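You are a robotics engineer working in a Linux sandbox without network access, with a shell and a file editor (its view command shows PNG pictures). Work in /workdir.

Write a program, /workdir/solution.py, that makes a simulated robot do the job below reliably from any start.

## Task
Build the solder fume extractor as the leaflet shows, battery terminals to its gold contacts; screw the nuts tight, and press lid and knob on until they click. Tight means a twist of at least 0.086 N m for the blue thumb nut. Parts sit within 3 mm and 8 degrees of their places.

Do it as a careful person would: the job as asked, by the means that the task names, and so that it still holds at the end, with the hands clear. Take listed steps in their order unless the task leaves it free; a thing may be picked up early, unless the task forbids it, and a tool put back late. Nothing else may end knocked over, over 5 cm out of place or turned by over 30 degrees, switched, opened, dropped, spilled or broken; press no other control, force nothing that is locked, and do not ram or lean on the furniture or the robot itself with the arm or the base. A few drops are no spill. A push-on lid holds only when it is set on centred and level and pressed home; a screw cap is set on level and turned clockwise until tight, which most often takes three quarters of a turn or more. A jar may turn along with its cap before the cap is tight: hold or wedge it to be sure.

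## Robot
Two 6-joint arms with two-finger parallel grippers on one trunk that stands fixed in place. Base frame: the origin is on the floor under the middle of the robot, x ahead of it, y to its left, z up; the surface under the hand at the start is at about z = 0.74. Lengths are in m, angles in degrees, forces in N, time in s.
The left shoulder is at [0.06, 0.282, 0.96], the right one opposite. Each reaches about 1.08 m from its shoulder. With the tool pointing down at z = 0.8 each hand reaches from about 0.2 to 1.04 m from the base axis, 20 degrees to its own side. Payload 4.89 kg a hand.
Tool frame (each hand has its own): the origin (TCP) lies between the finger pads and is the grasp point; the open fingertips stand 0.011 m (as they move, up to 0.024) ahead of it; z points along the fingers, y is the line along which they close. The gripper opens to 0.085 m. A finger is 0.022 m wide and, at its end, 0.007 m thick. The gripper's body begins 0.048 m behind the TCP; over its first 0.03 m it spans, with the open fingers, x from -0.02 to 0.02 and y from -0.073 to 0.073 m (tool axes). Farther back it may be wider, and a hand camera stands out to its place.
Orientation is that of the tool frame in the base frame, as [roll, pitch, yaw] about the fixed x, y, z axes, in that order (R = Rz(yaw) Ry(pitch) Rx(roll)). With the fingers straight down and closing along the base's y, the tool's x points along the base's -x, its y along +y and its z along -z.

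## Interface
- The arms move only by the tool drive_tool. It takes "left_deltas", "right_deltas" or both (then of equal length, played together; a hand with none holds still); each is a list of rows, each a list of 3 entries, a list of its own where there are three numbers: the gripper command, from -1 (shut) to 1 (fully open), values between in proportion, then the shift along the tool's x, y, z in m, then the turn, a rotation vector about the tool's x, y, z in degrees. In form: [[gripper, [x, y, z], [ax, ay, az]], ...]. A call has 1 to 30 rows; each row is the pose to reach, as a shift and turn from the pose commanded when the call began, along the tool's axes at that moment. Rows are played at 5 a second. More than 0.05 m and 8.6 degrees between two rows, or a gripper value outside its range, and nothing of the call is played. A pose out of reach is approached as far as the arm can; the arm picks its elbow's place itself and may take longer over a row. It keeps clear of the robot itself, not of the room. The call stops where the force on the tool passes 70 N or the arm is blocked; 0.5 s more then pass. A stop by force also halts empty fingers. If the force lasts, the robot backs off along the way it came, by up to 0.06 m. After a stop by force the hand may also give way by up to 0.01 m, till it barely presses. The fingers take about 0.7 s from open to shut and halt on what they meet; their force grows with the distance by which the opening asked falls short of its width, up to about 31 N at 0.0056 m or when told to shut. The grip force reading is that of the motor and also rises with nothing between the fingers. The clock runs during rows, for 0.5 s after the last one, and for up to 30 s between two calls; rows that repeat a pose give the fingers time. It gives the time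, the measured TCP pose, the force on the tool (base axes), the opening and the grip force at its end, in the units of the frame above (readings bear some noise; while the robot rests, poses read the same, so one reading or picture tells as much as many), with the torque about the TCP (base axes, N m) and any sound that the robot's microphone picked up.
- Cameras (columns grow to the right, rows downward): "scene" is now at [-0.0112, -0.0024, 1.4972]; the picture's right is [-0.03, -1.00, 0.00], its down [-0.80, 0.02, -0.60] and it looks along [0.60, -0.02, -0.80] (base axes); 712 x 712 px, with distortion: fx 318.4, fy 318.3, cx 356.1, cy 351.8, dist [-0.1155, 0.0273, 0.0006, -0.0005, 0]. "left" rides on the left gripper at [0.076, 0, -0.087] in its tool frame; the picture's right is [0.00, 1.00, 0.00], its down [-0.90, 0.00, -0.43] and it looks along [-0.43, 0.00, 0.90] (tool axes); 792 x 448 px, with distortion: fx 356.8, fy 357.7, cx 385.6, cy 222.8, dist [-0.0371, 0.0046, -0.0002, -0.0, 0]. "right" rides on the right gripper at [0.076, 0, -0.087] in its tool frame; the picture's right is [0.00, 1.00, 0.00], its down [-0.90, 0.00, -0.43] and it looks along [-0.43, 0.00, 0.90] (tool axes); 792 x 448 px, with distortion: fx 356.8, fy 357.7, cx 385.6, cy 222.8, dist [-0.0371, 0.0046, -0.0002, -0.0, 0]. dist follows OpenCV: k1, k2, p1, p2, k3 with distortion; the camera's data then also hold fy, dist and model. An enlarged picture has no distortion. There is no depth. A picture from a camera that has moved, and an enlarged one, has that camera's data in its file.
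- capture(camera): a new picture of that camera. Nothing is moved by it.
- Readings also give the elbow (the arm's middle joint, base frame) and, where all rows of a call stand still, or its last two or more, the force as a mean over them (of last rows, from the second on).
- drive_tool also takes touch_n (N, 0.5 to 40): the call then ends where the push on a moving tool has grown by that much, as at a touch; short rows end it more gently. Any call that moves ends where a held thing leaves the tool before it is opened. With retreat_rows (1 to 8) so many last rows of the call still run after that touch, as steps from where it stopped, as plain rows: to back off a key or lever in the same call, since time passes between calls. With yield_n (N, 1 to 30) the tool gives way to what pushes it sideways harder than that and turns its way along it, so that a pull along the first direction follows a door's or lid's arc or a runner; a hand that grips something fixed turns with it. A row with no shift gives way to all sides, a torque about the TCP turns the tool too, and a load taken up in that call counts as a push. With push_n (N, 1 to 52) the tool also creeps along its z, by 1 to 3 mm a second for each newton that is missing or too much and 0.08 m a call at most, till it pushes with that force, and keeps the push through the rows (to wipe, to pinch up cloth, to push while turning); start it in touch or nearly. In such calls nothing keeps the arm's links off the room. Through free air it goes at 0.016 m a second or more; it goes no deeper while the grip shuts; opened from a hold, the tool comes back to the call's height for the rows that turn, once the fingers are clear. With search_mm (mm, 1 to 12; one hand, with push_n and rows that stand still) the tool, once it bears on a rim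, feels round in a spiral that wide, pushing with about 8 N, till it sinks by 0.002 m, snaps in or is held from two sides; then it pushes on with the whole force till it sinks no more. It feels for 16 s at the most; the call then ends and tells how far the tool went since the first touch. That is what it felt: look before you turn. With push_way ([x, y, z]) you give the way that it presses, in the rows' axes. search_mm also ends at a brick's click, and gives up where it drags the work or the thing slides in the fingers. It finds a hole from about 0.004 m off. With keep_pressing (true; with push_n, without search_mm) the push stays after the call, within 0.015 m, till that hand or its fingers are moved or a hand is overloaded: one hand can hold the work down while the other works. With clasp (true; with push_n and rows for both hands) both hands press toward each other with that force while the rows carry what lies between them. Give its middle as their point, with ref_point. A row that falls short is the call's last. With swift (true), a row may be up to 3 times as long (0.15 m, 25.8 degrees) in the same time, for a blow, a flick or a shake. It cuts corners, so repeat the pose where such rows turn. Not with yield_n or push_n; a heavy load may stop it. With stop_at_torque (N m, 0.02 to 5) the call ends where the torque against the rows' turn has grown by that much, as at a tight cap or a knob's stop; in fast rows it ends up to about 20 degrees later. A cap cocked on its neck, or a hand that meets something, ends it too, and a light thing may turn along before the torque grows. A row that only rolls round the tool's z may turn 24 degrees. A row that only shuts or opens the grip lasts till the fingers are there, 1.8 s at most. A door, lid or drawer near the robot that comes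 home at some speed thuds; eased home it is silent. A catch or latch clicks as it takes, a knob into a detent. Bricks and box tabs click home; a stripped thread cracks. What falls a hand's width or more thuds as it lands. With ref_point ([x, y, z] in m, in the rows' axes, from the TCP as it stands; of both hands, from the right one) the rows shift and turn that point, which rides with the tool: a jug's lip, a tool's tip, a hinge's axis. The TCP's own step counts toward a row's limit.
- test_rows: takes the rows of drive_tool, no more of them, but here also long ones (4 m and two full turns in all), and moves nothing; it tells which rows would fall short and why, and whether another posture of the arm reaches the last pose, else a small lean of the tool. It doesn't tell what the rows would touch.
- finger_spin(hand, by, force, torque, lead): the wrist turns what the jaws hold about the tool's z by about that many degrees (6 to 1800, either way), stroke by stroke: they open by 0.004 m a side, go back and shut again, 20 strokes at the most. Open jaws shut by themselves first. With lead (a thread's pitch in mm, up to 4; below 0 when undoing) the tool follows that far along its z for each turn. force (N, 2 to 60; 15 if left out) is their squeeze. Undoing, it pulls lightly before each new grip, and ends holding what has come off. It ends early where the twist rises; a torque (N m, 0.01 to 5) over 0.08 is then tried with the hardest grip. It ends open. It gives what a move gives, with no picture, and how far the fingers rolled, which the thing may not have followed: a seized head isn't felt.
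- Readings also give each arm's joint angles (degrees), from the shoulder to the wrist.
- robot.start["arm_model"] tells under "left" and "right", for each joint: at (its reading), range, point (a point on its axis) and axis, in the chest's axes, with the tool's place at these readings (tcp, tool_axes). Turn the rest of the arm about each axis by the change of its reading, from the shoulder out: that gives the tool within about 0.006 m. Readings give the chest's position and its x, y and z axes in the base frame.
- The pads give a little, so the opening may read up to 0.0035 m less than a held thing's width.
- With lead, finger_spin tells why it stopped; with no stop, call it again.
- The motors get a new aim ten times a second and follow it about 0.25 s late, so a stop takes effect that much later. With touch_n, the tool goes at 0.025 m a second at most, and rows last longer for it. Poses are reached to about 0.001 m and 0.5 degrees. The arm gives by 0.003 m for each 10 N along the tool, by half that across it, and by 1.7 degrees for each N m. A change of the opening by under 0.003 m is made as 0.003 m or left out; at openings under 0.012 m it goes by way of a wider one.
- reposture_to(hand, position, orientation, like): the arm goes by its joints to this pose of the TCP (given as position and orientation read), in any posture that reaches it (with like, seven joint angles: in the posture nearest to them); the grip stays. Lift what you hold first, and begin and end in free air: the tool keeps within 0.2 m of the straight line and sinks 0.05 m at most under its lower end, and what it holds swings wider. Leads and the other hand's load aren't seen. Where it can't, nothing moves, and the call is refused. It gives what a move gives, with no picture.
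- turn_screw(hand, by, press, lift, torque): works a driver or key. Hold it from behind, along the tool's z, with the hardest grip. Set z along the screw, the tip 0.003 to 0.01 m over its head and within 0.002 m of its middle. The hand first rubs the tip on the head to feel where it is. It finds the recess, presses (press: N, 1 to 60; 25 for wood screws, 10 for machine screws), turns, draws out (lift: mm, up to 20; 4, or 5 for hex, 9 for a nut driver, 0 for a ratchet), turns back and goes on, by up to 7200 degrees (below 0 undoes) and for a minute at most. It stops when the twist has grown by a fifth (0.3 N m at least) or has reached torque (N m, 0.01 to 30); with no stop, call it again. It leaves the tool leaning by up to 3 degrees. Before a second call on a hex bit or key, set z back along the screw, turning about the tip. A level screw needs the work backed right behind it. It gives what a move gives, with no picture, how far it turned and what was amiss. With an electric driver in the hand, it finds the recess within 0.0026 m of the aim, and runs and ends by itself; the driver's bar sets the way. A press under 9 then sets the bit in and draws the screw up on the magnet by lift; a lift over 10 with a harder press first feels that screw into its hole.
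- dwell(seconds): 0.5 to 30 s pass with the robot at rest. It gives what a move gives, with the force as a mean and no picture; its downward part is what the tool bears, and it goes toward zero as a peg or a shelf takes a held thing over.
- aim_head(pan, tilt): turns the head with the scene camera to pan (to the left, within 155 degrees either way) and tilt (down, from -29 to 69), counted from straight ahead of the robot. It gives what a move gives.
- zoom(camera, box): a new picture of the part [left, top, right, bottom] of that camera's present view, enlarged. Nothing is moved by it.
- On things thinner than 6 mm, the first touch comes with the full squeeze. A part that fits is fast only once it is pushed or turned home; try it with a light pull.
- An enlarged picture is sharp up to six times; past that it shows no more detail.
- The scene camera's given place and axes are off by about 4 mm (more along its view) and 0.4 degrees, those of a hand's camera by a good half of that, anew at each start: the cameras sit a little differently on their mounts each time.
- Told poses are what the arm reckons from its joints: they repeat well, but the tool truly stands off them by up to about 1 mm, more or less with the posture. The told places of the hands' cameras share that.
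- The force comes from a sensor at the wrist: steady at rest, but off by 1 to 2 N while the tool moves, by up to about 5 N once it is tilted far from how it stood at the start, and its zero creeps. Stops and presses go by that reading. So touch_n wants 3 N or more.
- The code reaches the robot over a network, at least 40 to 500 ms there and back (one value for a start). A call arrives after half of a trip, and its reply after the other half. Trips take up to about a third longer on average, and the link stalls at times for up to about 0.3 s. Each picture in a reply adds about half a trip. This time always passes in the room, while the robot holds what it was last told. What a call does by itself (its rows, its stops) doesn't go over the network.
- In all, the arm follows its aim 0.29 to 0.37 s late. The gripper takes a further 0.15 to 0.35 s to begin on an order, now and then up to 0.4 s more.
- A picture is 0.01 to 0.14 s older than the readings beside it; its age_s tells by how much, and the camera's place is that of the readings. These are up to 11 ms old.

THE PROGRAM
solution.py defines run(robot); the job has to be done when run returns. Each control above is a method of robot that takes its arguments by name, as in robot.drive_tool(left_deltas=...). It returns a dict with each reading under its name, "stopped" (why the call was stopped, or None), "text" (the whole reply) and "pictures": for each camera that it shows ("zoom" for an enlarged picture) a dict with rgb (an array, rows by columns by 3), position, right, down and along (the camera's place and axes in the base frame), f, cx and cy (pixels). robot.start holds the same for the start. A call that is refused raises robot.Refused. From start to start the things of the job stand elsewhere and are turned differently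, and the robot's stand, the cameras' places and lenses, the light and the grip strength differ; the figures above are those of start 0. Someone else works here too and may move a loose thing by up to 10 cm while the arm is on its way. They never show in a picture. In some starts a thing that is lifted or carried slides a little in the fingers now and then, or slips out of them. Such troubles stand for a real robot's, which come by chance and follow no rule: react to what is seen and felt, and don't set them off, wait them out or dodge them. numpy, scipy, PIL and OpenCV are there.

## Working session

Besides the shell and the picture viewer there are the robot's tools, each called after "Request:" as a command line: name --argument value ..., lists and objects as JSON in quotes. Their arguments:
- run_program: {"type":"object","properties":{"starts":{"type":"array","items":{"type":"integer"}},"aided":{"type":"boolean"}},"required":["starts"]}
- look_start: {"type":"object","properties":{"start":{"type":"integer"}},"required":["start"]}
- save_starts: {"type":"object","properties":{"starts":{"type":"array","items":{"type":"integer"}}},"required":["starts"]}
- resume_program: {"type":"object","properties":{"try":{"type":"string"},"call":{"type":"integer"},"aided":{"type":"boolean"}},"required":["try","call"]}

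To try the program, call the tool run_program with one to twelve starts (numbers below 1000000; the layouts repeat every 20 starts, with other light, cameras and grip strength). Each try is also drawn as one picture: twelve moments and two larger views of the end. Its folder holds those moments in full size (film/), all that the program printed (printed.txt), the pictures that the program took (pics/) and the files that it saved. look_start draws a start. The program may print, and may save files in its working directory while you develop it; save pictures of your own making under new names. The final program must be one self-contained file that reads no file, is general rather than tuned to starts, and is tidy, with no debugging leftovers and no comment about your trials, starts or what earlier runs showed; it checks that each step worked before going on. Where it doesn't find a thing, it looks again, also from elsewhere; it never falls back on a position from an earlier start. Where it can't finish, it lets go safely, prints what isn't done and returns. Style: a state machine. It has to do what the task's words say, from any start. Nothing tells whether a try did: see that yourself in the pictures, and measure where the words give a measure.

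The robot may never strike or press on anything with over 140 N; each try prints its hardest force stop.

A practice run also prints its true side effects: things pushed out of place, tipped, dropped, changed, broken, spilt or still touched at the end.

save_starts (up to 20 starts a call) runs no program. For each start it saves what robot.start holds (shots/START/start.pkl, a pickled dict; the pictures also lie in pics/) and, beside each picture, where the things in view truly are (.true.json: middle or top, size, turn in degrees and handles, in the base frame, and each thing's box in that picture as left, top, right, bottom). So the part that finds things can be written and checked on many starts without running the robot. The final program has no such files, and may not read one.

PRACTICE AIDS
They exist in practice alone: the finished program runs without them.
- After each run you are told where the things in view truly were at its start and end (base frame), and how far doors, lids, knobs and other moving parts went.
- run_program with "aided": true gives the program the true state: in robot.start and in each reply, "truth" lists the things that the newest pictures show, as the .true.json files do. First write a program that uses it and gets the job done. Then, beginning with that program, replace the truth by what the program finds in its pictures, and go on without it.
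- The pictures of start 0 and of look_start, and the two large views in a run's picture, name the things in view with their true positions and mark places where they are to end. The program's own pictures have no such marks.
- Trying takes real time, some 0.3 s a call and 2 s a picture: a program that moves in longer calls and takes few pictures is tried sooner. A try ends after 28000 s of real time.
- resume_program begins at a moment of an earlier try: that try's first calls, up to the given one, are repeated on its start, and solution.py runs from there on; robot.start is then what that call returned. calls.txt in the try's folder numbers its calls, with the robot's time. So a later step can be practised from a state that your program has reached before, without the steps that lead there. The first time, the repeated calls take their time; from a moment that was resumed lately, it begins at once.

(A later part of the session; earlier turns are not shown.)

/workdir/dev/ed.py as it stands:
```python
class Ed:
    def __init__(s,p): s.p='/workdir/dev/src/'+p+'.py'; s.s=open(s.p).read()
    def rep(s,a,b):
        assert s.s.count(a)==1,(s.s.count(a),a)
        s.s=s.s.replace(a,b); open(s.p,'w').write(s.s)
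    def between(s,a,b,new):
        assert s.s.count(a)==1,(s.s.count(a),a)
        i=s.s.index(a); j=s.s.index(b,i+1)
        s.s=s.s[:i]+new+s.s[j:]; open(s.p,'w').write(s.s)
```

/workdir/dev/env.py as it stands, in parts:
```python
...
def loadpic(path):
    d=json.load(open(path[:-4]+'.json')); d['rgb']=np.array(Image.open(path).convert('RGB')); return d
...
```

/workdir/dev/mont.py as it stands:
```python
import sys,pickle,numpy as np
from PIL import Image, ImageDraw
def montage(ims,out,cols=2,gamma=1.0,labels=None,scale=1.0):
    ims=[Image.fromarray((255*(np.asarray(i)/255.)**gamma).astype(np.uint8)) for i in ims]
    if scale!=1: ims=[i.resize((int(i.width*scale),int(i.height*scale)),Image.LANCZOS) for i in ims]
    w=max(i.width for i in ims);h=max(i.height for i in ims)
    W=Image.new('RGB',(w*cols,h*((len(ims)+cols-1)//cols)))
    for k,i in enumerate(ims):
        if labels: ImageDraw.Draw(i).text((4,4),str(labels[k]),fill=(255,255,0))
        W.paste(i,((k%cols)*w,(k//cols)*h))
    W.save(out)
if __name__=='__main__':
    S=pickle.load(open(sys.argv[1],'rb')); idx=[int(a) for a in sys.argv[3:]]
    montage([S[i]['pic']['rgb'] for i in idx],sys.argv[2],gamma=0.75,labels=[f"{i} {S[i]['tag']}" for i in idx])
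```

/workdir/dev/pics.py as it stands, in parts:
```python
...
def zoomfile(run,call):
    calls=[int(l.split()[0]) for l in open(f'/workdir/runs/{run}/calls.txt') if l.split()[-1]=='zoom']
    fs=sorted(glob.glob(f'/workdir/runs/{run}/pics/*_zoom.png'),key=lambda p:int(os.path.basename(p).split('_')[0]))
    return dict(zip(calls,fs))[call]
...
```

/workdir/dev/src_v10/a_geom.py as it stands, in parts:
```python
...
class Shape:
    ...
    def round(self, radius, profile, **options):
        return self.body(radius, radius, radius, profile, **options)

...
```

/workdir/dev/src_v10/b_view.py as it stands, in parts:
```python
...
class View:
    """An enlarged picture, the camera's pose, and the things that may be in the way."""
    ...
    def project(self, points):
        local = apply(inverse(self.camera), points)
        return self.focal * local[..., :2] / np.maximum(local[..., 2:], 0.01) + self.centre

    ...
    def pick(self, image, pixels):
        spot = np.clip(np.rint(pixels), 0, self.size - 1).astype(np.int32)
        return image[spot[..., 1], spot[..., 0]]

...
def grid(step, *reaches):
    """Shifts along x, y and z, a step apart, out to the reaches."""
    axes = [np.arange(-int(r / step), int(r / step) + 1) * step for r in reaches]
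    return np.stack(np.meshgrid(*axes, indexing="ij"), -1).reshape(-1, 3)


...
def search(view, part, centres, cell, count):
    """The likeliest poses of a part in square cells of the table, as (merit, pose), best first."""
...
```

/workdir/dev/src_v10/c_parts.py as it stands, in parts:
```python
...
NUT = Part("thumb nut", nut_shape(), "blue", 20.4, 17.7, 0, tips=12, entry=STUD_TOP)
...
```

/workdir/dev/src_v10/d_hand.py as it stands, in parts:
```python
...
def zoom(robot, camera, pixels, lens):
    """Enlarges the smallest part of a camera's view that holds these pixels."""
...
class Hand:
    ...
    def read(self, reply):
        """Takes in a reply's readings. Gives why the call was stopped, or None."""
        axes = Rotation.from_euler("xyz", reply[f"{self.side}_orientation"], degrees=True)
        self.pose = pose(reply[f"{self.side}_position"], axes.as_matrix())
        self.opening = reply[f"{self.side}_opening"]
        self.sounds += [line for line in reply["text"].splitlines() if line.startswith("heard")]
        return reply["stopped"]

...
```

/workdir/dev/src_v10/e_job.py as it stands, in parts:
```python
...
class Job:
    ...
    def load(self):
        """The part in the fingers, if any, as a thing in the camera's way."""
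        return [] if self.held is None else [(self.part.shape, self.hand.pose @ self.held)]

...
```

```bash
cd /workdir; cat runs/026_start177/printed.txt; grep -n -E "zoom|capture|aim_head" runs/026_start177/calls.txt | cut -c1-140 | sed -n 40,140p; cat dev/pics.py
```

```text
thumb nut: it isn't where it was
thumb nut: it isn't where it was
thumb nut: it isn't where it was
thumb nut: it isn't where it was
thumb nut: it isn't where it was
The fume extractor is built.
106:106 183.8 s zoom
108:108 187.8 s zoom
115:115 199.3 s zoom
118:118 202.8 s zoom
119:119 203.1 s zoom
127:127 216.4 s zoom
128:128 216.7 s zoom
130:130 220.6 s zoom
132:132 224.3 s zoom
138:138 235.3 s zoom
141:141 238.8 s zoom
142:142 239.4 s zoom
153:153 253.0 s zoom
154:154 253.3 s zoom
161:161 263.8 s zoom
162:162 264.1 s zoom
164:164 267.9 s zoom
166:166 271.7 s zoom
172:172 281.6 s zoom
175:175 285.1 s zoom
176:176 285.3 s zoom
185:185 296.8 s zoom
186:186 297.0 s zoom
188:188 298.9 s zoom
189:189 299.2 s zoom
198:198 464.7 s zoom
199:199 464.9 s zoom
201:201 467.1 s zoom
202:202 467.4 s zoom
204:204 470.3 s zoom
206:206 473.9 s zoom
212:212 484.0 s zoom
215:215 487.5 s zoom
216:216 487.7 s zoom
228:228 502.5 s zoom
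229:229 502.9 s zoom
231:231 504.9 s zoom
232:232 505.1 s zoom
246:246 675.2 s zoom
247:247 675.4 s zoom
249:249 679.2 s zoom
253:253 683.6 s zoom
257:257 691.1 s aim_head
258:258 691.1 s capture
259:259 691.2 s zoom
260:260 691.4 s zoom
261:261 691.5 s zoom
262:262 691.6 s zoom
264:264 699.2 s zoom
266:266 701.9 s zoom
272:272 712.3 s zoom
275:275 715.8 s zoom
276:276 716.1 s zoom
284:284 727.0 s zoom
285:285 727.3 s zoom
287:287 729.2 s zoom
288:288 729.5 s zoom
297:297 895.5 s zoom
298:298 895.8 s zoom
300:300 897.9 s zoom
301:301 898.2 s zoom
303:303 901.3 s zoom
307:307 908.6 s aim_head
308:308 908.6 s capture
309:309 908.7 s zoom
310:310 908.9 s zoom
311:311 909.0 s zoom
312:312 909.1 s zoom
314:314 917.4 s zoom
318:318 924.9 s aim_head
319:319 925.0 s capture
320:320 925.1 s zoom
321:321 925.2 s zoom
322:322 925.3 s zoom
323:323 925.5 s zoom
325:325 934.5 s zoom
329:329 942.9 s aim_head
330:330 942.9 s capture
331:331 943.0 s zoom
332:332 943.1 s zoom
333:333 943.2 s zoom
334:334 943.4 s zoom
336:336 951.5 s zoom
338:338 954.2 s zoom
341:341 960.1 s zoom
343:343 963.9 s zoom
345:345 966.8 s zoom
347:347 969.9 s zoom
349:349 975.2 s zoom
352:352 981.3 s zoom
355:355 986.1 s zoom
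357:357 990.0 s zoom
358:358 990.3 s zoom
360:360 991.8 s zoom
362:362 999.5 s aim_head
363:363 999.5 s capture
364:364 999.6 s zoom
365:365 999.8 s zoom
366:366 999.9 s zoom
367:367 1000.0 s zoom
369:369 1009.6 s zoom
import sys,glob,os,cv2,numpy as np
def zoomfile(run,call):
    calls=[int(l.split()[0]) for l in open(f'/workdir/runs/{run}/calls.txt') if l.split()[-1]=='zoom']
    fs=sorted(glob.glob(f'/workdir/runs/{run}/pics/*_zoom.png'),key=lambda p:int(os.path.basename(p).split('_')[0]))
    return dict(zip(calls,fs))[call]
if __name__=='__main__':
    cols=int(sys.argv[1]); ims=[]
    for a in sys.argv[2:]:
        r,c=a.split(':'); im=cv2.imread(zoomfile(r,int(c)) if c.isdigit() else f'/workdir/runs/{r}/{c}.jpg')
        w=1500//cols; im=cv2.resize((255*(im/255.)**(0.75 if c.isdigit() else 1)).astype(np.uint8),(w,w*448//792),interpolation=cv2.INTER_AREA); ims.append(im)
    while len(ims)%cols: ims.append(0*ims[0])
    cv2.imwrite('/workdir/dev/v/m.png',np.vstack([np.hstack(ims[i:i+cols]) for i in range(0,len(ims),cols)]))
```

View /workdir/runs/026_start177/film.png

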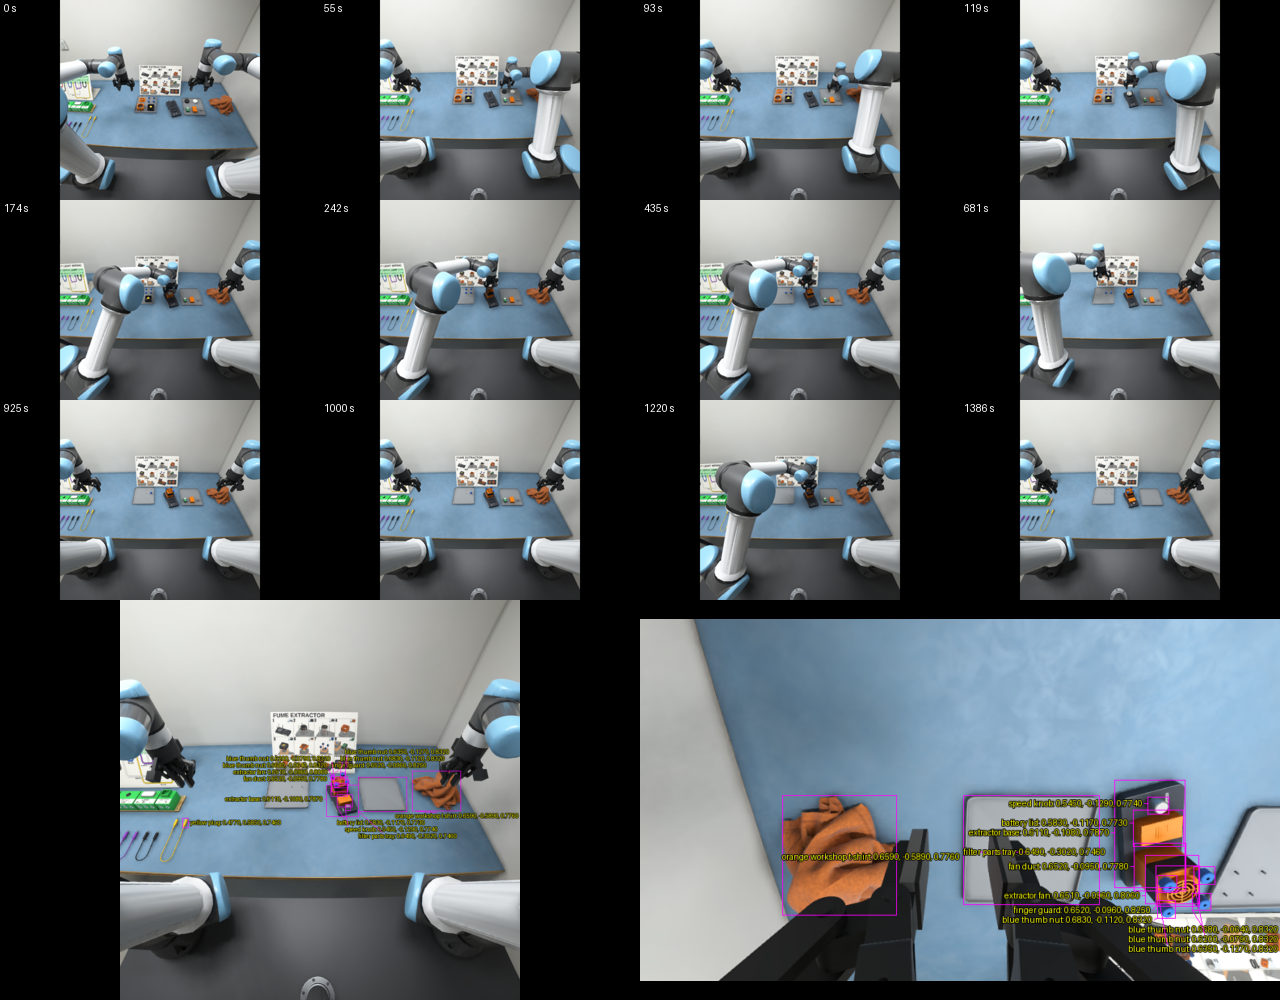

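```bash
cd /workdir/dev; python3 pics.py 3 026_start177:204 026_start177:249 026_start177:253 026_start177:264 026_start177:303 026_start177:314 026_start177:325 026_start177:336 026_start177:360 026_start177:369 026_start177:310 026_start177:321; cat t_app6.py
```

```text
exec(open('/workdir/dev/t_app3.py').read().split("def one")[0])
def things(start): return json.load(open(f'/workdir/shots/{start%20}/pics/000_scene.true.json'))['things']
def one(k):
    run,c,p,name,aim,pl,m=A[k]; part=NAME[name]; start=int(run[-3:]); v=View(loadpic(p))
    b=[t for t in things(start) if t['name']=='extractor base'][0]; sh=base_shape()
    for st in STEPS[:[s.part for s in STEPS].index(part)]: sh.cover(st.part.shape,st.seat,False)
    v.blockers+=[(finger_shape(FULL_OPENING),v.told@inverse(MOUNT)),(sh,level([*b['centre'][:2],TABLE],b['yaw']))]
    foot=find_leaflet([View(loadpic(q)) for q in zooms(run)[:4]])
    if foot is not None: v.blockers.append((leaflet_shape(),foot))
    others=[t for t in truth(start) if t['name']==TRUE[name] and np.linalg.norm(pl[:2,3]-t['centre'][:2])>0.015]
    rng=np.random.default_rng(k); a=rng.uniform(0,7); r=[0,0.027,rng.uniform(0.02,0.08)][k%3]
    xy=aim[:2] if r==0 else pl[:2,3]+r*np.array([np.cos(a),np.sin(a)])
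    spot=np.array([*xy,TABLE+4*MM]); guess=pose(spot); t=time.process_time()
    finds=search(v,part,[spot],0.04,1)+search(v,part,spot+grid(0.09,0.1,0.1,0),0.09,4); t=time.process_time()-t
    finds=[f for f in sorted(finds,key=lambda f:gap(f[1],guess)-f[0]) if all(np.linalg.norm(f[1][:2,3]-o['centre'][:2])>0.011 for o in others)]
    right=lambda q: gap(q,pl)<0.003 and (not part.symmetry or abs(wrap(yaw_of(q)-yaw_of(pl),part.symmetry))<3)
    good=[f for f in finds if f[0]>0.5]; ok=bool(good) and right(good[0][1])
    rival=max([f[0] for f in finds if gap(f[1],pl)>0.006]+[0])
    return name,ok,good[0][0] if good else 0,t,run,c,rival,r
if __name__=='__main__':
    R=Pool(2).map(one,[k for k,a in enumerate(A) if only is None or a[3] in only],chunksize=1)
    D=defaultdict(list)
    for r in R: D[r[0]].append(r)
    for k,v in D.items():
        bad=[r for r in v if not r[1]]
        print('%-14s %d/%d ok, min merit %.2f, best rival %.2f, least lead %.2f t %.1f'%(k,len(v)-len(bad),len(v),min(r[2] for r in v if r[1]),max(r[6] for r in v),min(r[2]-r[6] for r in v if r[1]),np.mean([r[3] for r in v])),[(r[4][-3:],r[5],round(r[2],2),round(r[7],3)) for r in bad][:8])
```

View /workdir/dev/v/m.png

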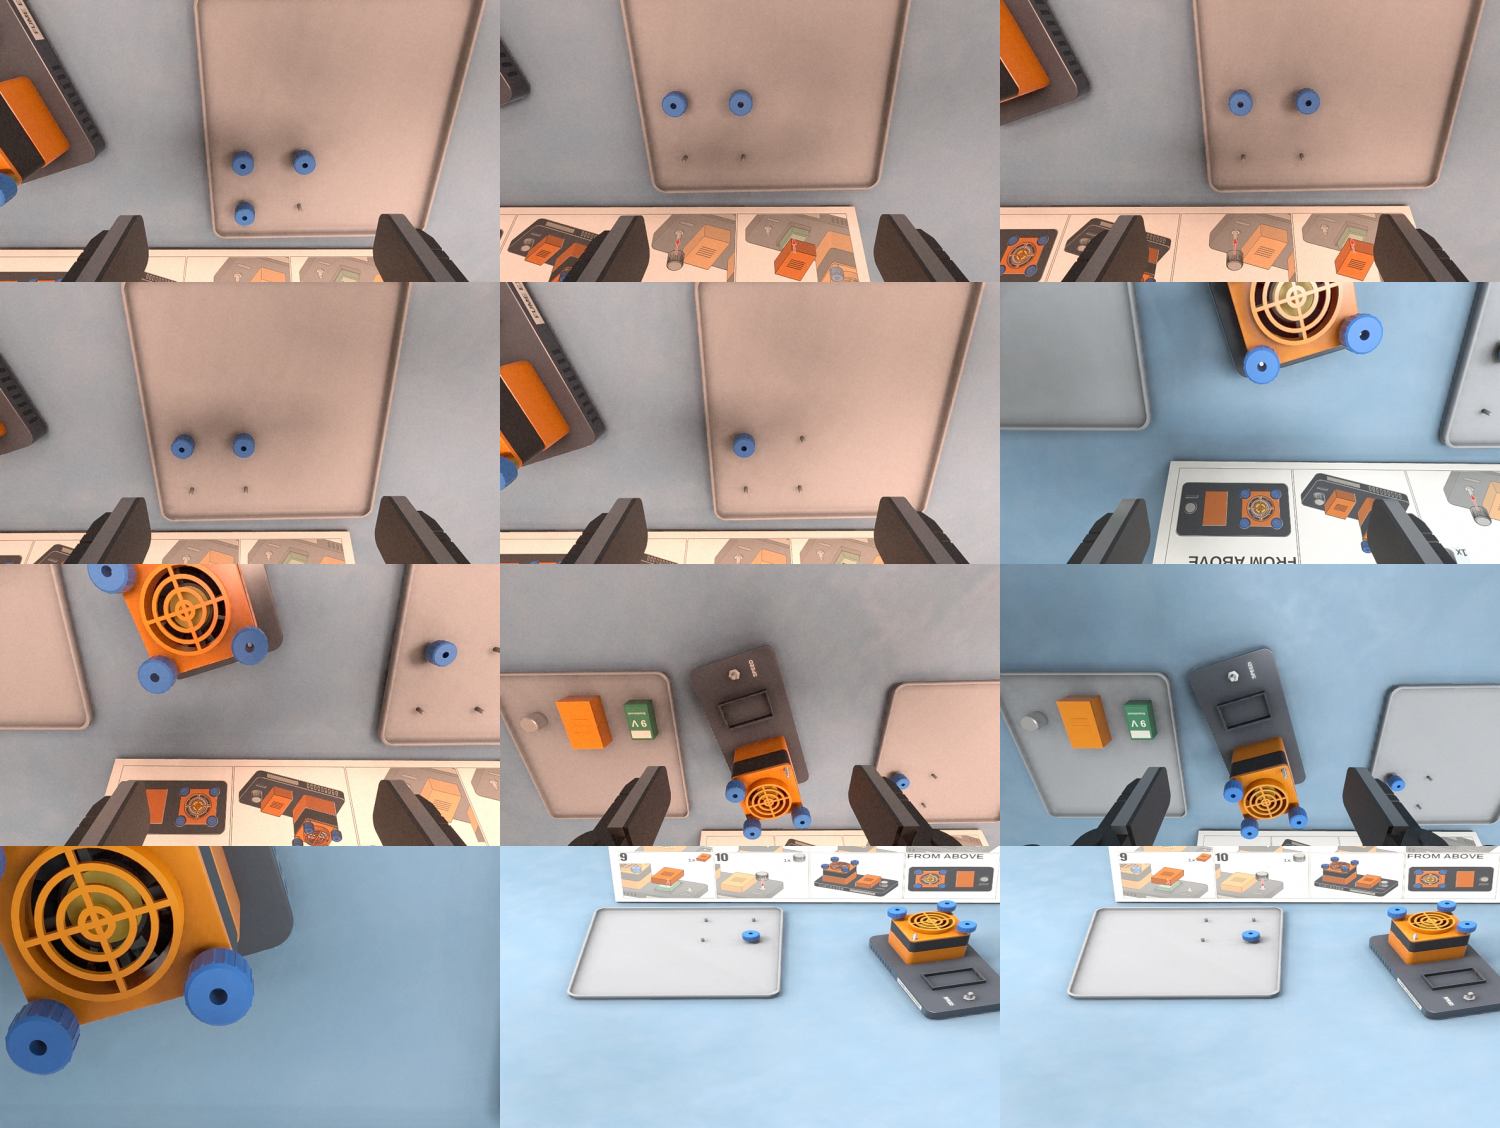

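```bash
cd /workdir/dev; cat t_app3.py; cat env.py; sed -n 360,400p ../runs/026_start177/calls.txt; ls ../runs; ls ../runs/026_start177/pics | head -20
```

```text
exec(open('/workdir/dev/t_app.py').read().split("if __name__")[0])
from collections import defaultdict
from multiprocessing import Pool
A=pickle.load(open('v/apps.pkl','rb')); NAME={p.name:p for p in PARTS.values()}
only=sys.argv[1].split(',') if len(sys.argv)>1 else None
MOUNT=pose([0.076,0,-0.087],np.column_stack([[0,1,0],unit(np.array([-.9,0,-.43])),unit(np.array([-.43,0,.9]))]))
def one(k):
    run,c,p,name,aim,pl,m=A[k]; part=NAME[name]; v=View(loadpic(p)); v.blockers.append((finger_shape(FULL_OPENING),v.told@inverse(MOUNT)))
    rng=np.random.default_rng(k); out=[]
    for j in range(6 if part.symmetry else 2):
        spot=np.array([*(pl[:2,3]+rng.uniform(-0.014,0.014,2)),TABLE+4*MM]); t=time.process_time()
        f=search(v,part,spot[None],0.04,1); t=time.process_time()-t
        mm,q=f[0] if f else (0,pose())
        dy=abs(wrap(yaw_of(q)-yaw_of(pl),part.symmetry)) if part.symmetry else 0
        out.append((name,gap(q,pl)<0.003 and dy<3,mm,t,run,c,round(gap(q,pl)*1000),round(dy)))
    return out
if __name__=='__main__':
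    R=sum(Pool(2).map(one,[k for k,a in enumerate(A) if only is None or a[3] in only]),[])
    D=defaultdict(list)
    for r in R: D[r[0]].append(r)
    for k,v in D.items():
        bad=[r for r in v if not r[1]]
        print('%-14s %d/%d ok, min merit ok %.2f, t %.2f'%(k,len(v)-len(bad),len(v),min(r[2] for r in v if r[1]),np.mean([r[3] for r in v])),[(r[4][-3:],round(r[2],2),r[6],r[7]) for r in bad][:8])
import sys,pickle,glob,time,os,json
from PIL import Image
for f in ('a_geom','b_view','c_parts','d_hand'):
    exec(compile(open(f'/workdir/dev/src/{f}.py').read(),f'/workdir/dev/src/{f}.py','exec'))
from mont import montage
TRUE={'base':'extractor base','carbon filter':'carbon filter','dust filter':'dust filter','fan duct':'fan duct','fan':'extractor fan','finger guard':'finger guard','battery':'nine volt battery','battery lid':'battery lid','speed knob':'speed knob','thumb nut':'blue thumb nut'}
def draw(view,shape,place,img=None,col=(255,0,0),r=14):
    img=(255*(view.rgb/255.)**0.75).astype(np.uint8) if img is None else img
    pts=view.edges(shape,place)[0]
    for u,v in view.project(pts): cv2.circle(img,(int(u*16),int(v*16)),r,col,-1,cv2.LINE_AA,4)
    return img
def show(p): return '%s %s'%(np.round(p[:3,3]*1000,1),np.round(turn_of(p[:3,:3]),1))
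np.set_printoptions(suppress=True,linewidth=200)
def loadpic(path):
    d=json.load(open(path[:-4]+'.json')); d['rgb']=np.array(Image.open(path).convert('RGB')); return d
def zooms(run): return sorted(glob.glob(f'/workdir/runs/{run}/pics/*_zoom.png'),key=lambda p:int(os.path.basename(p).split('_')[0]))

def runviews(run):
    """call number -> (picture path, snapshot before it)"""
    calls=[int(l.split()[0]) for l in open(f'/workdir/runs/{run}/calls.txt') if l.split()[-1]=='zoom']
    S={k:pickle.loads(v) for k,v in pickle.load(open(f'/workdir/runs/{run}/snaps.pkl','rb')).items()}
    out={}
    for c,p in zip(calls,zooms(run)):
        k=max(k for k in S if k<c); out[c]=(p,S[k])
    return out
def handview(p,S,opening=None,held=None):
    h=S['hands'][S['side']=='right']
    v=View(loadpic(p),h['mount_error']); tool=v.told@inverse(h['mount'])
    st=STEPS[len(STEPS)-S['todo']]
    op=(st.part.width*MM if S['d']['held'] is not None else (h['grip']+1)/2*FULL_OPENING)
    v.blockers.append((finger_shape(op),tool))
    if S['d']['held'] is not None: v.blockers.append((st.part.shape,tool@S['d']['held']))
    return v,tool
def assembly(S,edges=True):
    sh=base_shape()
    for st in STEPS[:len(STEPS)-S['todo']]: sh.cover(st.part.shape,st.seat,edges or st.fixing=='screw')
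    return sh
Step.seat_on=lambda self,base: base@pose(np.multiply(self.seat,MM))
360 991.8 s zoom
361 998.4 s drive_tool
362 999.5 s aim_head
363 999.5 s capture
364 999.6 s zoom
365 999.8 s zoom
366 999.9 s zoom
367 1000.0 s zoom
368 1009.5 s drive_tool
369 1009.6 s zoom
370 1012.3 s drive_tool
371 1012.4 s zoom
372 1018.7 s drive_tool
373 1018.8 s zoom
374 1021.5 s drive_tool
375 1021.6 s zoom
376 1027.1 s drive_tool
377 1027.3 s zoom
378 1033.8 s drive_tool
379 1033.9 s zoom
380 1038.1 s drive_tool
381 1038.2 s zoom
382 1041.8 s drive_tool
383 1041.8 s zoom
384 1047.1 s zoom
385 1053.5 s drive_tool
386 1058.0 s drive_tool
387 1058.0 s zoom
388 1059.4 s drive_tool
389 1061.3 s drive_tool
390 1063.2 s drive_tool
391 1065.0 s drive_tool
392 1068.7 s drive_tool
393 1068.8 s zoom
394 1070.1 s drive_tool
395 1072.2 s drive_tool
396 1072.3 s zoom
397 1072.5 s zoom
398 1074.2 s drive_tool
399 1076.4 s drive_tool
400 1077.3 s drive_tool
002_start0
003_start0
004_start0
004_start1
005_start0
006_start0
007_start20
007_start21
007_start22
007_start23
007_start24
007_start25
007_start26
007_start27
007_start28
007_start29
007_start30
007_start31
008_start0
009_start0
010_start32
010_start33
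011_start32
012_start40
012_start41
012_start42
012_start43
012_start44
012_start45
012_start46
012_start47
012_start48
012_start49
012_start50
012_start51
013_start60
013_start61
013_start62
013_start63
013_start64
013_start65
013_start66
013_start67
013_start68
013_start69
013_start70
013_start71
014_start60
014_start61
015_start62
015_start63
015_start64
015_start65
015_start66
015_start67
015_start68
015_start69
015_start70
015_start71
016_start72
016_start73
017_start80
018_start81
018_start82
018_start83
019_start81
019_start83
020_start84
020_start85
020_start86
020_start87
020_start88
020_start89
020_start90
020_start91
021_start100
021_start101
021_start102
021_start103
021_start104
021_start105
021_start106
021_start107
021_start108
021_start109
021_start110
021_start111
022_start132
022_start133
022_start134
022_start135
022_start136
022_start137
022_start138
022_start139
023_start112
023_start113
023_start114
023_start115
023_start116
023_start117
023_start118
023_start119
023_start120
023_start121
023_start122
023_start123
024_start152
024_start153
024_start154
024_start155
024_start156
024_start157
024_start158
024_start159
024_start160
024_start161
024_start162
024_start163
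025_start152
025_start153
025_start154
025_start155
025_start156
025_start157
025_start158
025_start159
025_start160
025_start161
025_start162
025_start163
026_start164
026_start165
026_start166
026_start167
026_start168
026_start169
026_start170
026_start171
026_start172
026_start173
026_start174
026_start177
000_left.json
000_left.png
000_right.json
000_right.png
000_scene.json
000_scene.png
002_left.json
002_left.png
004_right.json
004_right.png
009_scene.json
009_scene.png
010_zoom.json
010_zoom.png
011_zoom.json
011_zoom.png
012_zoom.json
012_zoom.png
013_zoom.json
013_zoom.png
```

```bash
cd /workdir/dev; cat > t_cast.py <<'E'
exec(open('/workdir/dev/env.py').read())
from pics import zoomfile
run='026_start177'
for c in (204,249,253,264,303,325):
    v=View(loadpic(zoomfile(run,c)))
    hsv=cv2.cvtColor((v.tones-25)/255,cv2.COLOR_RGB2HSV)
    out=[]
    for xy in ([.687,.127],[.737,.128],[.687,.077],[.737,.078]):
        ring=np.array([[xy[0]+.006*np.cos(a),xy[1]+.006*np.sin(a),.7644] for a in np.arange(12)*np.pi/6])
        px=v.project(ring)
        h=np.median(v.pick(hsv,px),0)
        f=search(v,NUT,[np.array([*xy,.744])],0.04,1)
        out.append('h%.0f s%.2f m%.2f'%(h[0],h[1],f[0][0] if f else -1))
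    print(c,out, np.median(v.rgb.reshape(-1,3),0))
E
OMP_NUM_THREADS=1 python3 t_cast.py; python3 - <<'E'
import cv2,numpy as np,glob
ims=[]
for r in ('026_start177','026_start164','026_start166'):
    for s in ('left','right'):
        im=cv2.imread(f'/workdir/runs/{r}/pics/000_{s}.png'); ims.append(cv2.resize(im,(500,283)))
cv2.imwrite('/workdir/dev/v/m.png',np.hstack([np.vstack(ims[i:i+2]) for i in (0,2,4)]))
E
```

```text
204 ['h219 s0.48 m-1.00', 'h18 s0.33 m-1.00', 'h218 s0.41 m0.38', 'h217 s0.46 m0.64'] [157. 135. 124.]
249 ['h221 s0.36 m-1.00', 'h19 s0.34 m-1.00', 'h219 s0.43 m-1.00', 'h19 s0.34 m-1.00'] [144. 125. 115.]
253 ['h222 s0.40 m-1.00', 'h19 s0.34 m-1.00', 'h220 s0.37 m-1.00', 'h19 s0.34 m-1.00'] [149. 128. 117.]
264 ['h219 s0.51 m0.56', 'h18 s0.32 m-1.00', 'h219 s0.47 m0.60', 'h18 s0.32 m-1.00'] [160. 137. 126.]
303 ['h18 s0.33 m-1.00', 'h18 s0.32 m-1.00', 'h219 s0.43 m0.13', 'h18 s0.32 m-1.00'] [170. 145. 132.]
325 ['h18 s0.32 m-1.00', 'h18 s0.32 m-1.00', 'h222 s0.44 m-1.00', 'h18 s0.33 m-1.00'] [143. 131. 127.]
```

View /workdir/dev/v/m.png

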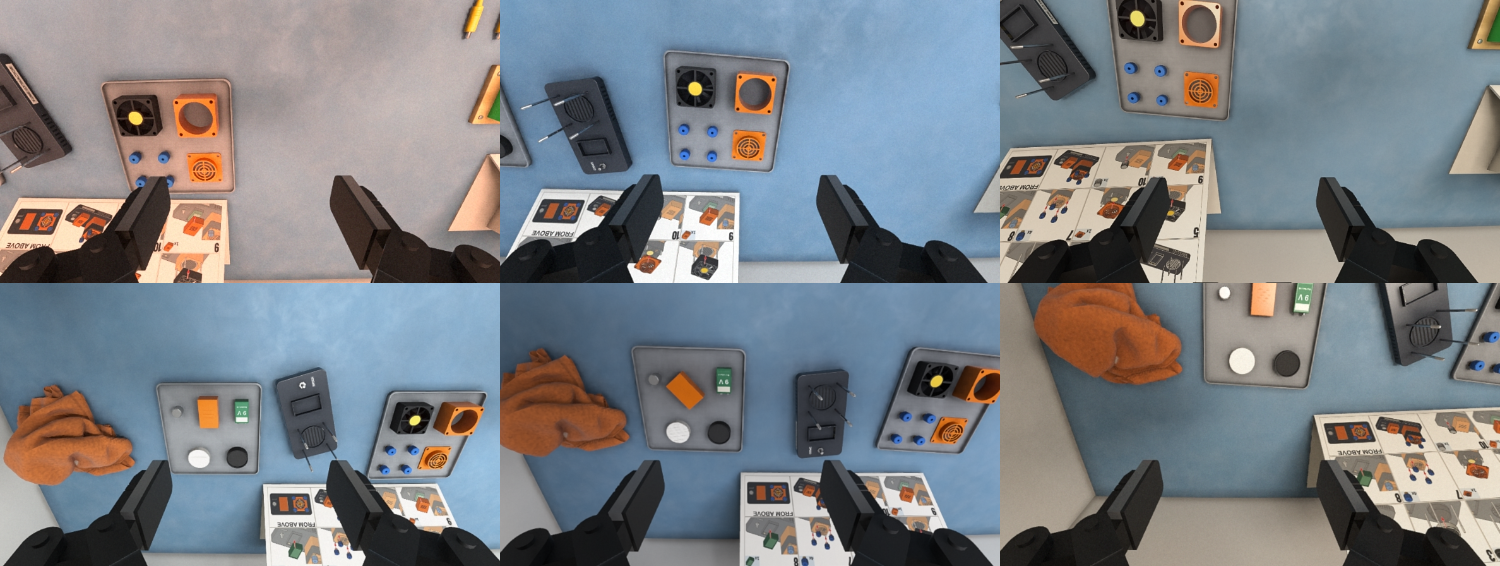

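```bash
cd /workdir/dev; ls ../shots | tr '\n' ' '; cat > t_cast2.py <<'E'
exec(open('/workdir/dev/env.py').read())
seen={}
for d in sorted(glob.glob('/workdir/runs/*'))+sorted(glob.glob('/workdir/shots/*')):
    s=int(d.split('start')[-1].split('/')[-1])
    if os.path.exists(d+'/pics/000_left.png') and '/runs/' in d and os.path.exists(d+'/pics/000_scene.png'): seen.setdefault(s,d)
    elif '/shots/' in d: seen[s]=d
def proj(pic,pts):
    R=np.array([pic['right'],pic['down'],pic['along']]); loc=(pts-pic['position'])@R.T
    K=np.array([[pic['f'],0,pic['cx']],[0,pic.get('fy',pic['f']),pic['cy']],[0,0,1.]])
    return cv2.projectPoints(loc,np.zeros(3),np.zeros(3),K,np.array(pic.get('dist',[0]*5),float))[0][:,0]
rows=[]
for s,d in sorted(seen.items()):
    T=json.load(open(f'/workdir/shots/{s%20}/pics/000_scene.true.json'))['things']
    for cam in ('left','right','scene'):
        p=loadpic(f'{d}/pics/000_{cam}.png'); rgb=p['rgb'].astype(float)
        pts=np.vstack([np.array([*t['centre'][:2],.744])+grid(.008,.085,.085,0) for t in T if 'tray' in t['name']] or [np.zeros((1,3))])
        px=proj(p,pts); ok=(px>0).all(1)&(px[:,0]<rgb.shape[1]-1)&(px[:,1]<rgb.shape[0]-1)
        c=rgb[px[ok,1].astype(int),px[ok,0].astype(int)]
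        tray=np.full(3,np.nan)
        if len(c)>150:
            c=c[(c.mean(1)>70)&(c.max(1)<250)]+1
            if len(c)>50: tray=np.median(c/c[:,1:2],0)
        fing=np.full(3,np.nan)
        if cam!='scene':
            f=np.vstack([rgb[380:440,100:200].reshape(-1,3),rgb[380:440,590:690].reshape(-1,3)]); f=f[f.mean(1)<70].mean(0); fing=f
        rows.append((s,cam,tray[0],tray[2],fing[0]/fing[1],fing[2]/fing[1],fing[1]))
pickle.dump(rows,open('v/casts.pkl','wb'))
for cam in ('left','right','scene'):
    R=[r for r in rows if r[1]==cam and np.isfinite(r[2])]
    R.sort(key=lambda r:r[2]/r[3]); print(cam,len(R))
    for r in R[:4]+R[len(R)//2:len(R)//2+1]+R[-8:]: print('  %4d tray r/g %.2f b/g %.2f  finger r/g %.2f b/g %.2f g %.0f'%(r[0],*r[2:]))
E
OMP_NUM_THREADS=1 python3 t_cast2.py
```

```text
0 1 10 11 12 13 14 15 16 17 18 19 2 3 4 5 6 7 8 9 left 128
   136 tray r/g 0.88 b/g 1.08  finger r/g 0.77 b/g 1.13 g 23
    26 tray r/g 0.94 b/g 1.04  finger r/g 0.86 b/g 1.11 g 39
    73 tray r/g 0.96 b/g 1.05  finger r/g 0.90 b/g 1.10 g 34
    89 tray r/g 0.97 b/g 1.06  finger r/g 0.88 b/g 1.13 g 31
    18 tray r/g 1.02 b/g 0.98  finger r/g 0.95 b/g 1.02 g 27
    81 tray r/g 1.04 b/g 0.91  finger r/g 0.98 b/g 0.92 g 31
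    91 tray r/g 1.04 b/g 0.90  finger r/g 0.99 b/g 0.90 g 28
    68 tray r/g 1.08 b/g 0.92  finger r/g 1.04 b/g 0.93 g 33
   110 tray r/g 1.08 b/g 0.92  finger r/g 1.01 b/g 0.95 g 25
   139 tray r/g 1.09 b/g 0.90  finger r/g 1.04 b/g 0.91 g 27
    30 tray r/g 1.13 b/g 0.91  finger r/g 1.13 b/g 0.90 g 21
    62 tray r/g 1.12 b/g 0.89  finger r/g 1.08 b/g 0.88 g 25
   177 tray r/g 1.30 b/g 0.87  finger r/g 1.34 b/g 0.86 g 29
right 128
    71 tray r/g 0.96 b/g 1.06  finger r/g 0.92 b/g 1.09 g 28
    28 tray r/g 0.94 b/g 1.04  finger r/g 0.91 b/g 1.06 g 33
   120 tray r/g 0.96 b/g 1.04  finger r/g 0.89 b/g 1.10 g 24
   154 tray r/g 0.94 b/g 1.02  finger r/g 0.91 b/g 1.05 g 31
   118 tray r/g 1.01 b/g 0.97  finger r/g 0.97 b/g 0.98 g 29
    30 tray r/g 1.06 b/g 0.93  finger r/g 1.08 b/g 0.91 g 27
   168 tray r/g 1.06 b/g 0.91  finger r/g 1.05 b/g 0.90 g 26
    70 tray r/g 1.05 b/g 0.90  finger r/g 1.04 b/g 0.89 g 27
    81 tray r/g 1.06 b/g 0.90  finger r/g 1.04 b/g 0.89 g 27
    91 tray r/g 1.06 b/g 0.89  finger r/g 1.07 b/g 0.86 g 22
    45 tray r/g 1.06 b/g 0.88  finger r/g 1.02 b/g 0.88 g 29
   139 tray r/g 1.07 b/g 0.89  finger r/g 1.05 b/g 0.89 g 26
    11 tray r/g 1.07 b/g 0.89  finger r/g 1.07 b/g 0.89 g 31
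scene 128
    33 tray r/g 0.94 b/g 1.08  finger r/g nan b/g nan g nan
    90 tray r/g 0.94 b/g 1.05  finger r/g nan b/g nan g nan
   103 tray r/g 0.94 b/g 1.05  finger r/g nan b/g nan g nan
    89 tray r/g 0.97 b/g 1.04  finger r/g nan b/g nan g nan
   115 tray r/g 1.02 b/g 0.98  finger r/g nan b/g nan g nan
    81 tray r/g 1.06 b/g 0.90  finger r/g nan b/g nan g nan
   162 tray r/g 1.07 b/g 0.91  finger r/g nan b/g nan g nan
   139 tray r/g 1.06 b/g 0.91  finger r/g nan b/g nan g nan
    66 tray r/g 1.09 b/g 0.91  finger r/g nan b/g nan g nan
    12 tray r/g 1.11 b/g 0.92  finger r/g nan b/g nan g nan
    13 tray r/g 1.11 b/g 0.90  finger r/g nan b/g nan g nan
    11 tray r/g 1.10 b/g 0.88  finger r/g nan b/g nan g nan
    15 tray r/g 1.13 b/g 0.88  finger r/g nan b/g nan g nan
```

```bash
cd /workdir/dev; cat > t_cast3.py <<'E'
exec(open('/workdir/dev/t_cast2.py').read().split("rows=[]")[0])
rows={(r[0],r[1]):r for r in pickle.load(open('v/casts.pkl','rb'))}
def est(rgb,lo,hi):
    px=cv2.blur(rgb,(5,5))[::3,::3].reshape(-1,3).astype(float)+1; v=px.max(1); a,b=np.percentile(v,[lo,hi])
    px=px[(v>=a)&(v<=b)]; return np.median(px/px[:,1:2],0)
def est2(rgb,lo,hi):
    px=rgb.reshape(-1,3).astype(float); v=px.sum(1); a,b=np.percentile(v,[lo,hi])
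    m=px[(v>=a)&(v<=b)].mean(0); return m/m[1]
for cam in ('left','right','scene'):
  for label in ('first','lens'):
    P={}
    for s,d in seen.items():
        fs=sorted(glob.glob(f'{d}/pics/*_{cam}.png'))
        if label=='lens' and len(fs)<2: continue
        P[s]=np.array(Image.open(fs[label=='lens']).convert('RGB'))
    for f,lo,hi in ((est2,0,10),(est2,0,15),(est2,0,25),(est,0,10),(est,0,15),(est,0,30),(est,0,100)):
        if cam!='scene' and hi>15: continue
        E=np.array([np.log(f(P[s],lo,hi)[[0,2]]/np.array(rows[s,cam][2:4])) for s in P if np.isfinite(rows[s,cam][2])])
        T=np.log([rows[s,cam][2:4] for s in P if np.isfinite(rows[s,cam][2])])
        print(cam,label,len(E),f.__name__,lo,hi,'bias',np.round(np.median(E,0),3),'sd',np.round(E.std(0),3),'max',np.round(np.abs(E-np.median(E,0)).max(0),3),'raw sd',np.round(T.std(0),3))
E
OMP_NUM_THREADS=1 python3 t_cast3.py
```

```text
left first 128 est2 0 10 bias [-0.052  0.026] sd [0.022 0.021] max [0.095 0.068] raw sd [0.04  0.039]
left first 128 est2 0 15 bias [-0.051  0.012] sd [0.03  0.032] max [0.11  0.146] raw sd [0.04  0.039]
left first 128 est 0 10 bias [-0.055  0.025] sd [0.022 0.018] max [0.068 0.062] raw sd [0.04  0.039]
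left first 128 est 0 15 bias [-0.051  0.031] sd [0.016 0.017] max [0.059 0.05 ] raw sd [0.04  0.039]
left lens 96 est2 0 10 bias [-0.052  0.026] sd [0.023 0.021] max [0.095 0.069] raw sd [0.042 0.04 ]
left lens 96 est2 0 15 bias [-0.051  0.012] sd [0.032 0.032] max [0.111 0.145] raw sd [0.042 0.04 ]
left lens 96 est 0 10 bias [-0.058  0.026] sd [0.02  0.017] max [0.072 0.066] raw sd [0.042 0.04 ]
left lens 96 est 0 15 bias [-0.053  0.031] sd [0.016 0.016] max [0.061 0.05 ] raw sd [0.042 0.04 ]
right first 128 est2 0 10 bias [ 0.004 -0.005] sd [0.026 0.02 ] max [0.07  0.057] raw sd [0.032 0.038]
right first 128 est2 0 15 bias [ 0.047 -0.018] sd [0.034 0.023] max [0.084 0.061] raw sd [0.032 0.038]
right first 128 est 0 10 bias [-0.015  0.006] sd [0.015 0.016] max [0.039 0.042] raw sd [0.032 0.038]
right first 128 est 0 15 bias [-0.016  0.009] sd [0.013 0.013] max [0.032 0.034] raw sd [0.032 0.038]
right lens 96 est2 0 10 bias [ 0.004 -0.001] sd [0.024 0.02 ] max [0.055 0.063] raw sd [0.032 0.039]
right lens 96 est2 0 15 bias [ 0.046 -0.017] sd [0.033 0.023] max [0.084 0.061] raw sd [0.032 0.039]
right lens 96 est 0 10 bias [-0.014  0.005] sd [0.015 0.016] max [0.037 0.042] raw sd [0.032 0.039]
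right lens 96 est 0 15 bias [-0.016  0.009] sd [0.012 0.013] max [0.03  0.034] raw sd [0.032 0.039]
scene first 128 est2 0 10 bias [ 0.022 -0.033] sd [0.011 0.012] max [0.029 0.038] raw sd [0.036 0.039]
scene first 128 est2 0 15 bias [ 0.013 -0.025] sd [0.01  0.009] max [0.028 0.026] raw sd [0.036 0.039]
scene first 128 est2 0 25 bias [ 0.001 -0.014] sd [0.017 0.013] max [0.052 0.035] raw sd [0.036 0.039]
scene first 128 est 0 10 bias [ 0.007 -0.004] sd [0.007 0.007] max [0.024 0.029] raw sd [0.036 0.039]
scene first 128 est 0 15 bias [0.006 0.   ] sd [0.005 0.006] max [0.015 0.017] raw sd [0.036 0.039]
scene first 128 est 0 30 bias [0.005 0.001] sd [0.005 0.004] max [0.015 0.011] raw sd [0.036 0.039]
scene first 128 est 0 100 bias [ 0.007 -0.013] sd [0.005 0.009] max [0.014 0.027] raw sd [0.036 0.039]
scene lens 96 est2 0 10 bias [ 0.02  -0.028] sd [0.01  0.011] max [0.032 0.029] raw sd [0.032 0.037]
scene lens 96 est2 0 15 bias [ 0.014 -0.023] sd [0.007 0.008] max [0.022 0.023] raw sd [0.032 0.037]
scene lens 96 est2 0 25 bias [ 0.002 -0.016] sd [0.006 0.007] max [0.015 0.017] raw sd [0.032 0.037]
scene lens 96 est 0 10 bias [ 0.008 -0.006] sd [0.007 0.008] max [0.018 0.027] raw sd [0.032 0.037]
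scene lens 96 est 0 15 bias [ 0.007 -0.001] sd [0.005 0.005] max [0.015 0.018] raw sd [0.032 0.037]
scene lens 96 est 0 30 bias [0.006 0.002] sd [0.004 0.004] max [0.013 0.01 ] raw sd [0.032 0.037]
scene lens 96 est 0 100 bias [ 0.007 -0.011] sd [0.005 0.008] max [0.014 0.025] raw sd [0.032 0.037]
```

```bash
cd /workdir/dev; python3 - <<'E'
from ed import Ed
Ed('b_view').rep('''class View:
    """An enlarged picture,''','''def colour_cast(rgb):
    """A camera's tint, from the darkest things in its whole view: the black fingers, or the floor."""
    pixels = cv2.blur(np.asarray(rgb), (5, 5))[::3, ::3, :3].reshape(-1, 3) + 1.0
    darkest = pixels[pixels.max(1) <= np.percentile(pixels.max(1), 15)]
    return np.float32(np.median(darkest / darkest[:, 1:2], axis=0))


class View:
    """An enlarged picture,''')
Ed('b_view').rep('''        self.blockers = list(blockers)
''','''        self.cast = picture.get("cast", 1.0)
        self.blockers = list(blockers)
''')
Ed('b_view').rep('''            hue, saturation, value = cv2.split(cv2.cvtColor((self.tones - 25) / 255, cv2.COLOR_RGB2HSV))
''','''            rgb = (self.tones - 25) / 255
            rgb = np.where(rgb.min(2, keepdims=True) > 0.92, rgb, rgb / self.cast)  # glare has no tint
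            hue, saturation, value = cv2.split(cv2.cvtColor(rgb, cv2.COLOR_RGB2HSV))
''')
Ed('d_hand').rep('''    return robot.zoom(camera=camera, box=box)["pictures"]["zoom"]
''','''    return {**robot.zoom(camera=camera, box=box)["pictures"]["zoom"], "cast": colour_cast(lens["rgb"])}
''')
E
cat ../runs/026_start177/pics/010_zoom.json; echo; cat ../runs/026_start177/pics/$(ls ../runs/026_start177/pics | grep zoom.json | sed -n 30p); echo; cat t_head.py; cat t_leaf2.py; cat t_app.py
```

```text
{"position": [-0.0082, 0.0001, 1.5012], "right": [0.0006, -1.0, 0.0], "down": [-0.7657, -0.0005, -0.6432], "along": [0.6432, 0.0004, -0.7657], "f": 1269.9, "cx": 834.7, "cy": 314.0, "age_s": 0.049}
{"position": [0.5359, 0.1932, 0.9079], "right": [-0.0154, 0.9999, -0.0039], "down": [0.9018, 0.0156, 0.4321], "along": [0.4321, 0.003, -0.9018], "f": 737.1, "cx": 397.2, "cy": 202.0, "age_s": 0.043}
import sys
SRC=sys.argv[1]
exec(open('/workdir/dev/t_app.py').read().split("if __name__")[0].replace("env.py').read()","env.py').read().replace('dev/src/','dev/'+SRC+'/')"))
exec(open(f'/workdir/dev/{SRC}/e_job.py').read())
from multiprocessing import Pool
def basetruth(start):
    d=json.load(open(f'/workdir/shots/{start%20}/pics/000_scene.true.json'))['things']
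    return [t for t in d if t['name']=='extractor base'][0]
def one(run):
    start=int(run.split('start')[1]); T=truth(start)
    j=Job.__new__(Job); j.todo=list(STEPS); j.assembly=Part("base", base_shape(), "black", DECK, 92, 360)
    j.base=None; j.base_lost=True; j.loose=[]; j.held=None; j.begin_step()
    strips = [level([0.62, y, TABLE]) for y in (0.31, 0.07, -0.17, -0.41)]
    views=[View(loadpic(p)) for p in zooms(run)[:4]]; t0=time.process_time()
    foot=find_leaflet(views); j.leaflet=[] if foot is None else [(leaflet_shape(),foot)]
    cells = [[x * CELL, y * CELL, 0] for x in range(-2, 3) for y in (-0.5, 0.5)]
    j.take_stock([(view, apply(strip, cells)) for view, strip in zip(views, strips)]); t0=time.process_time()-t0
    b=basetruth(start); msg=[]; offs=[]
    if j.base is None: return '%s no base'%run
    for p,pl in j.loose:
        t=min((t for t in T if PARTS[t['name']].name==p.name),key=lambda t:np.linalg.norm(pl[:2,3]-t['centre'][:2]))
        off=np.linalg.norm(pl[:2,3]-t['centre'][:2])*1000; dy=abs(wrap(yaw_of(pl)-t['yaw'],p.symmetry)) if p.symmetry else 0
        offs.append(off)
        if off>21 or dy>5: msg.append('%s off %.0f yaw %.0f'%(p.name,off,dy))
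    return '%s n %d base %.0f mm %.1f deg z %.0f max off %.0f t %.0f %s'%(run[-3:],len(j.loose),np.linalg.norm(j.base[:2,3]-b['centre'][:2])*1000,wrap(yaw_of(j.base)-b['yaw']),min(pl[2,3] for _,pl in j.loose)*1000,max(offs),t0,msg)
if __name__=='__main__':
    for r in Pool(2).imap(one,sorted(os.path.basename(p) for p in glob.glob('/workdir/runs/02[13]_*'))): print(r,flush=True)
exec(open('/workdir/dev/env.py').read())
import warnings; warnings.simplefilter('ignore')
def leaf(start):
    for f in glob.glob(f'/workdir/shots/{start%20}/pics/*.true.json'):
        for t in json.load(open(f))['things']:
            if 'leaflet' in t['name']: return t
KNOWN={12:(0.905,0.001,-97),14:(0.857,-0.01,-90),15:(0.853,-0.005,-91),16:(0.833,-0.06,-90),17:(0.883,0.019,-90),18:(0.964,-0.066,-93),19:(0.876,-0.038,-89),0:(0.849,0.035,-88),1:(0.87,0.045,-86),2:(0.958,0.121,-89),3:(0.876,-0.036,-88)}
seen=set(); rows=[]
for run in sorted(os.path.basename(p) for p in glob.glob('/workdir/runs/0[12]*')):
    start=int(run.split('start')[1]); Z=zooms(run)
    if len(Z)<4 or start in seen: continue
    V=[View(loadpic(p)) for p in Z[:4]]
    if any(v.told[2,3]<1.4 for v in V): continue
    seen.add(start); t=leaf(start); t=(*t['centre'][:2],t['yaw']) if t else KNOWN.get(start%20)
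    try: f=find_leaflet(V)
    except ValueError: rows.append((start,'crash')); continue
    if f is None: rows.append((start,'none')); continue
    if t is None: rows.append((start,'no truth',np.round(f[:2,3],2).tolist(),round(yaw_of(f)))); continue
    o=(inverse(level([t[0],t[1],TABLE],t[2]+90))@f); rows.append((start,round(o[0,3]*1000),round(o[1,3]*1000),round(float(yaw_of(o)),1)))
num=np.array([r[1:] for r in rows if not isinstance(r[1],str)]); med=np.median(num,0); print(len(rows),'median',med)
print([r for r in rows if isinstance(r[1],str) or abs(r[1]-med[0])>15 or abs(r[2]-med[1])>25 or abs(r[3])>3])
exec(open('/workdir/dev/env.py').read())
from pics import zoomfile
PARTS={TRUE[p.name]:p for p in (CARBON,DUST,DUCT,FAN,GUARD,NUT,BATTERY,LID,KNOB)}
def truth(start):
    out={}
    for f in glob.glob(f'/workdir/shots/{start%20}/pics/*.true.json'):
        d=json.load(open(f)); d=d if isinstance(d,list) else d.get('things',d)
        for t in d:
            if t['name'] in PARTS: out[(t['name'],round(t['centre'][0],2),round(t['centre'][1],2))]=t
    return list(out.values())
ray=downward(0,0)[:3,:3]@np.array([-np.sin(np.radians(25)),0,np.cos(np.radians(25))])
def approaches(run):
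    T=truth(int(run.split('start')[1]))
    calls=[int(l.split()[0]) for l in open(f'/workdir/runs/{run}/calls.txt') if l.split()[-1]=='zoom']
    for c,p in zip(calls,zooms(run)):
        d=json.load(open(p[:-4]+'.json')); aim=np.array(d['position'])+0.28*ray
        if not 0.715<aim[2]<0.765 or abs(d['right'][1])<0.95 or d['position'][2]>1.2: continue
        t=min(T,key=lambda t:np.linalg.norm(np.array(t['centre'][:2])-aim[:2]))
        yield c,p,aim,t
if __name__=='__main__':
  for run in sys.argv[1:]:
    for c,p,aim,t in approaches(run):
        part=PARTS[t['name']]; v=View(loadpic(p)); row=''
        for z in (aim[2],TABLE+4*MM):
            f=search(v,part,np.array([[*aim[:2],z]]),0.04,1)
            m,pl=f[0] if f else (0,pose())
            row+=' | %.2f off %4.0f z %3.0f yaw %4.0f'%(m,np.linalg.norm(pl[:2,3]-t['centre'][:2])*1000,pl[2,3]*1000,yaw_of(pl))
        print(run,'%3d'%c,'%-14s'%part.name,'aim z %3.0f off %3.0f'%(aim[2]*1000,np.linalg.norm(aim[:2]-t['centre'][:2])*1000),row,flush=True)
```

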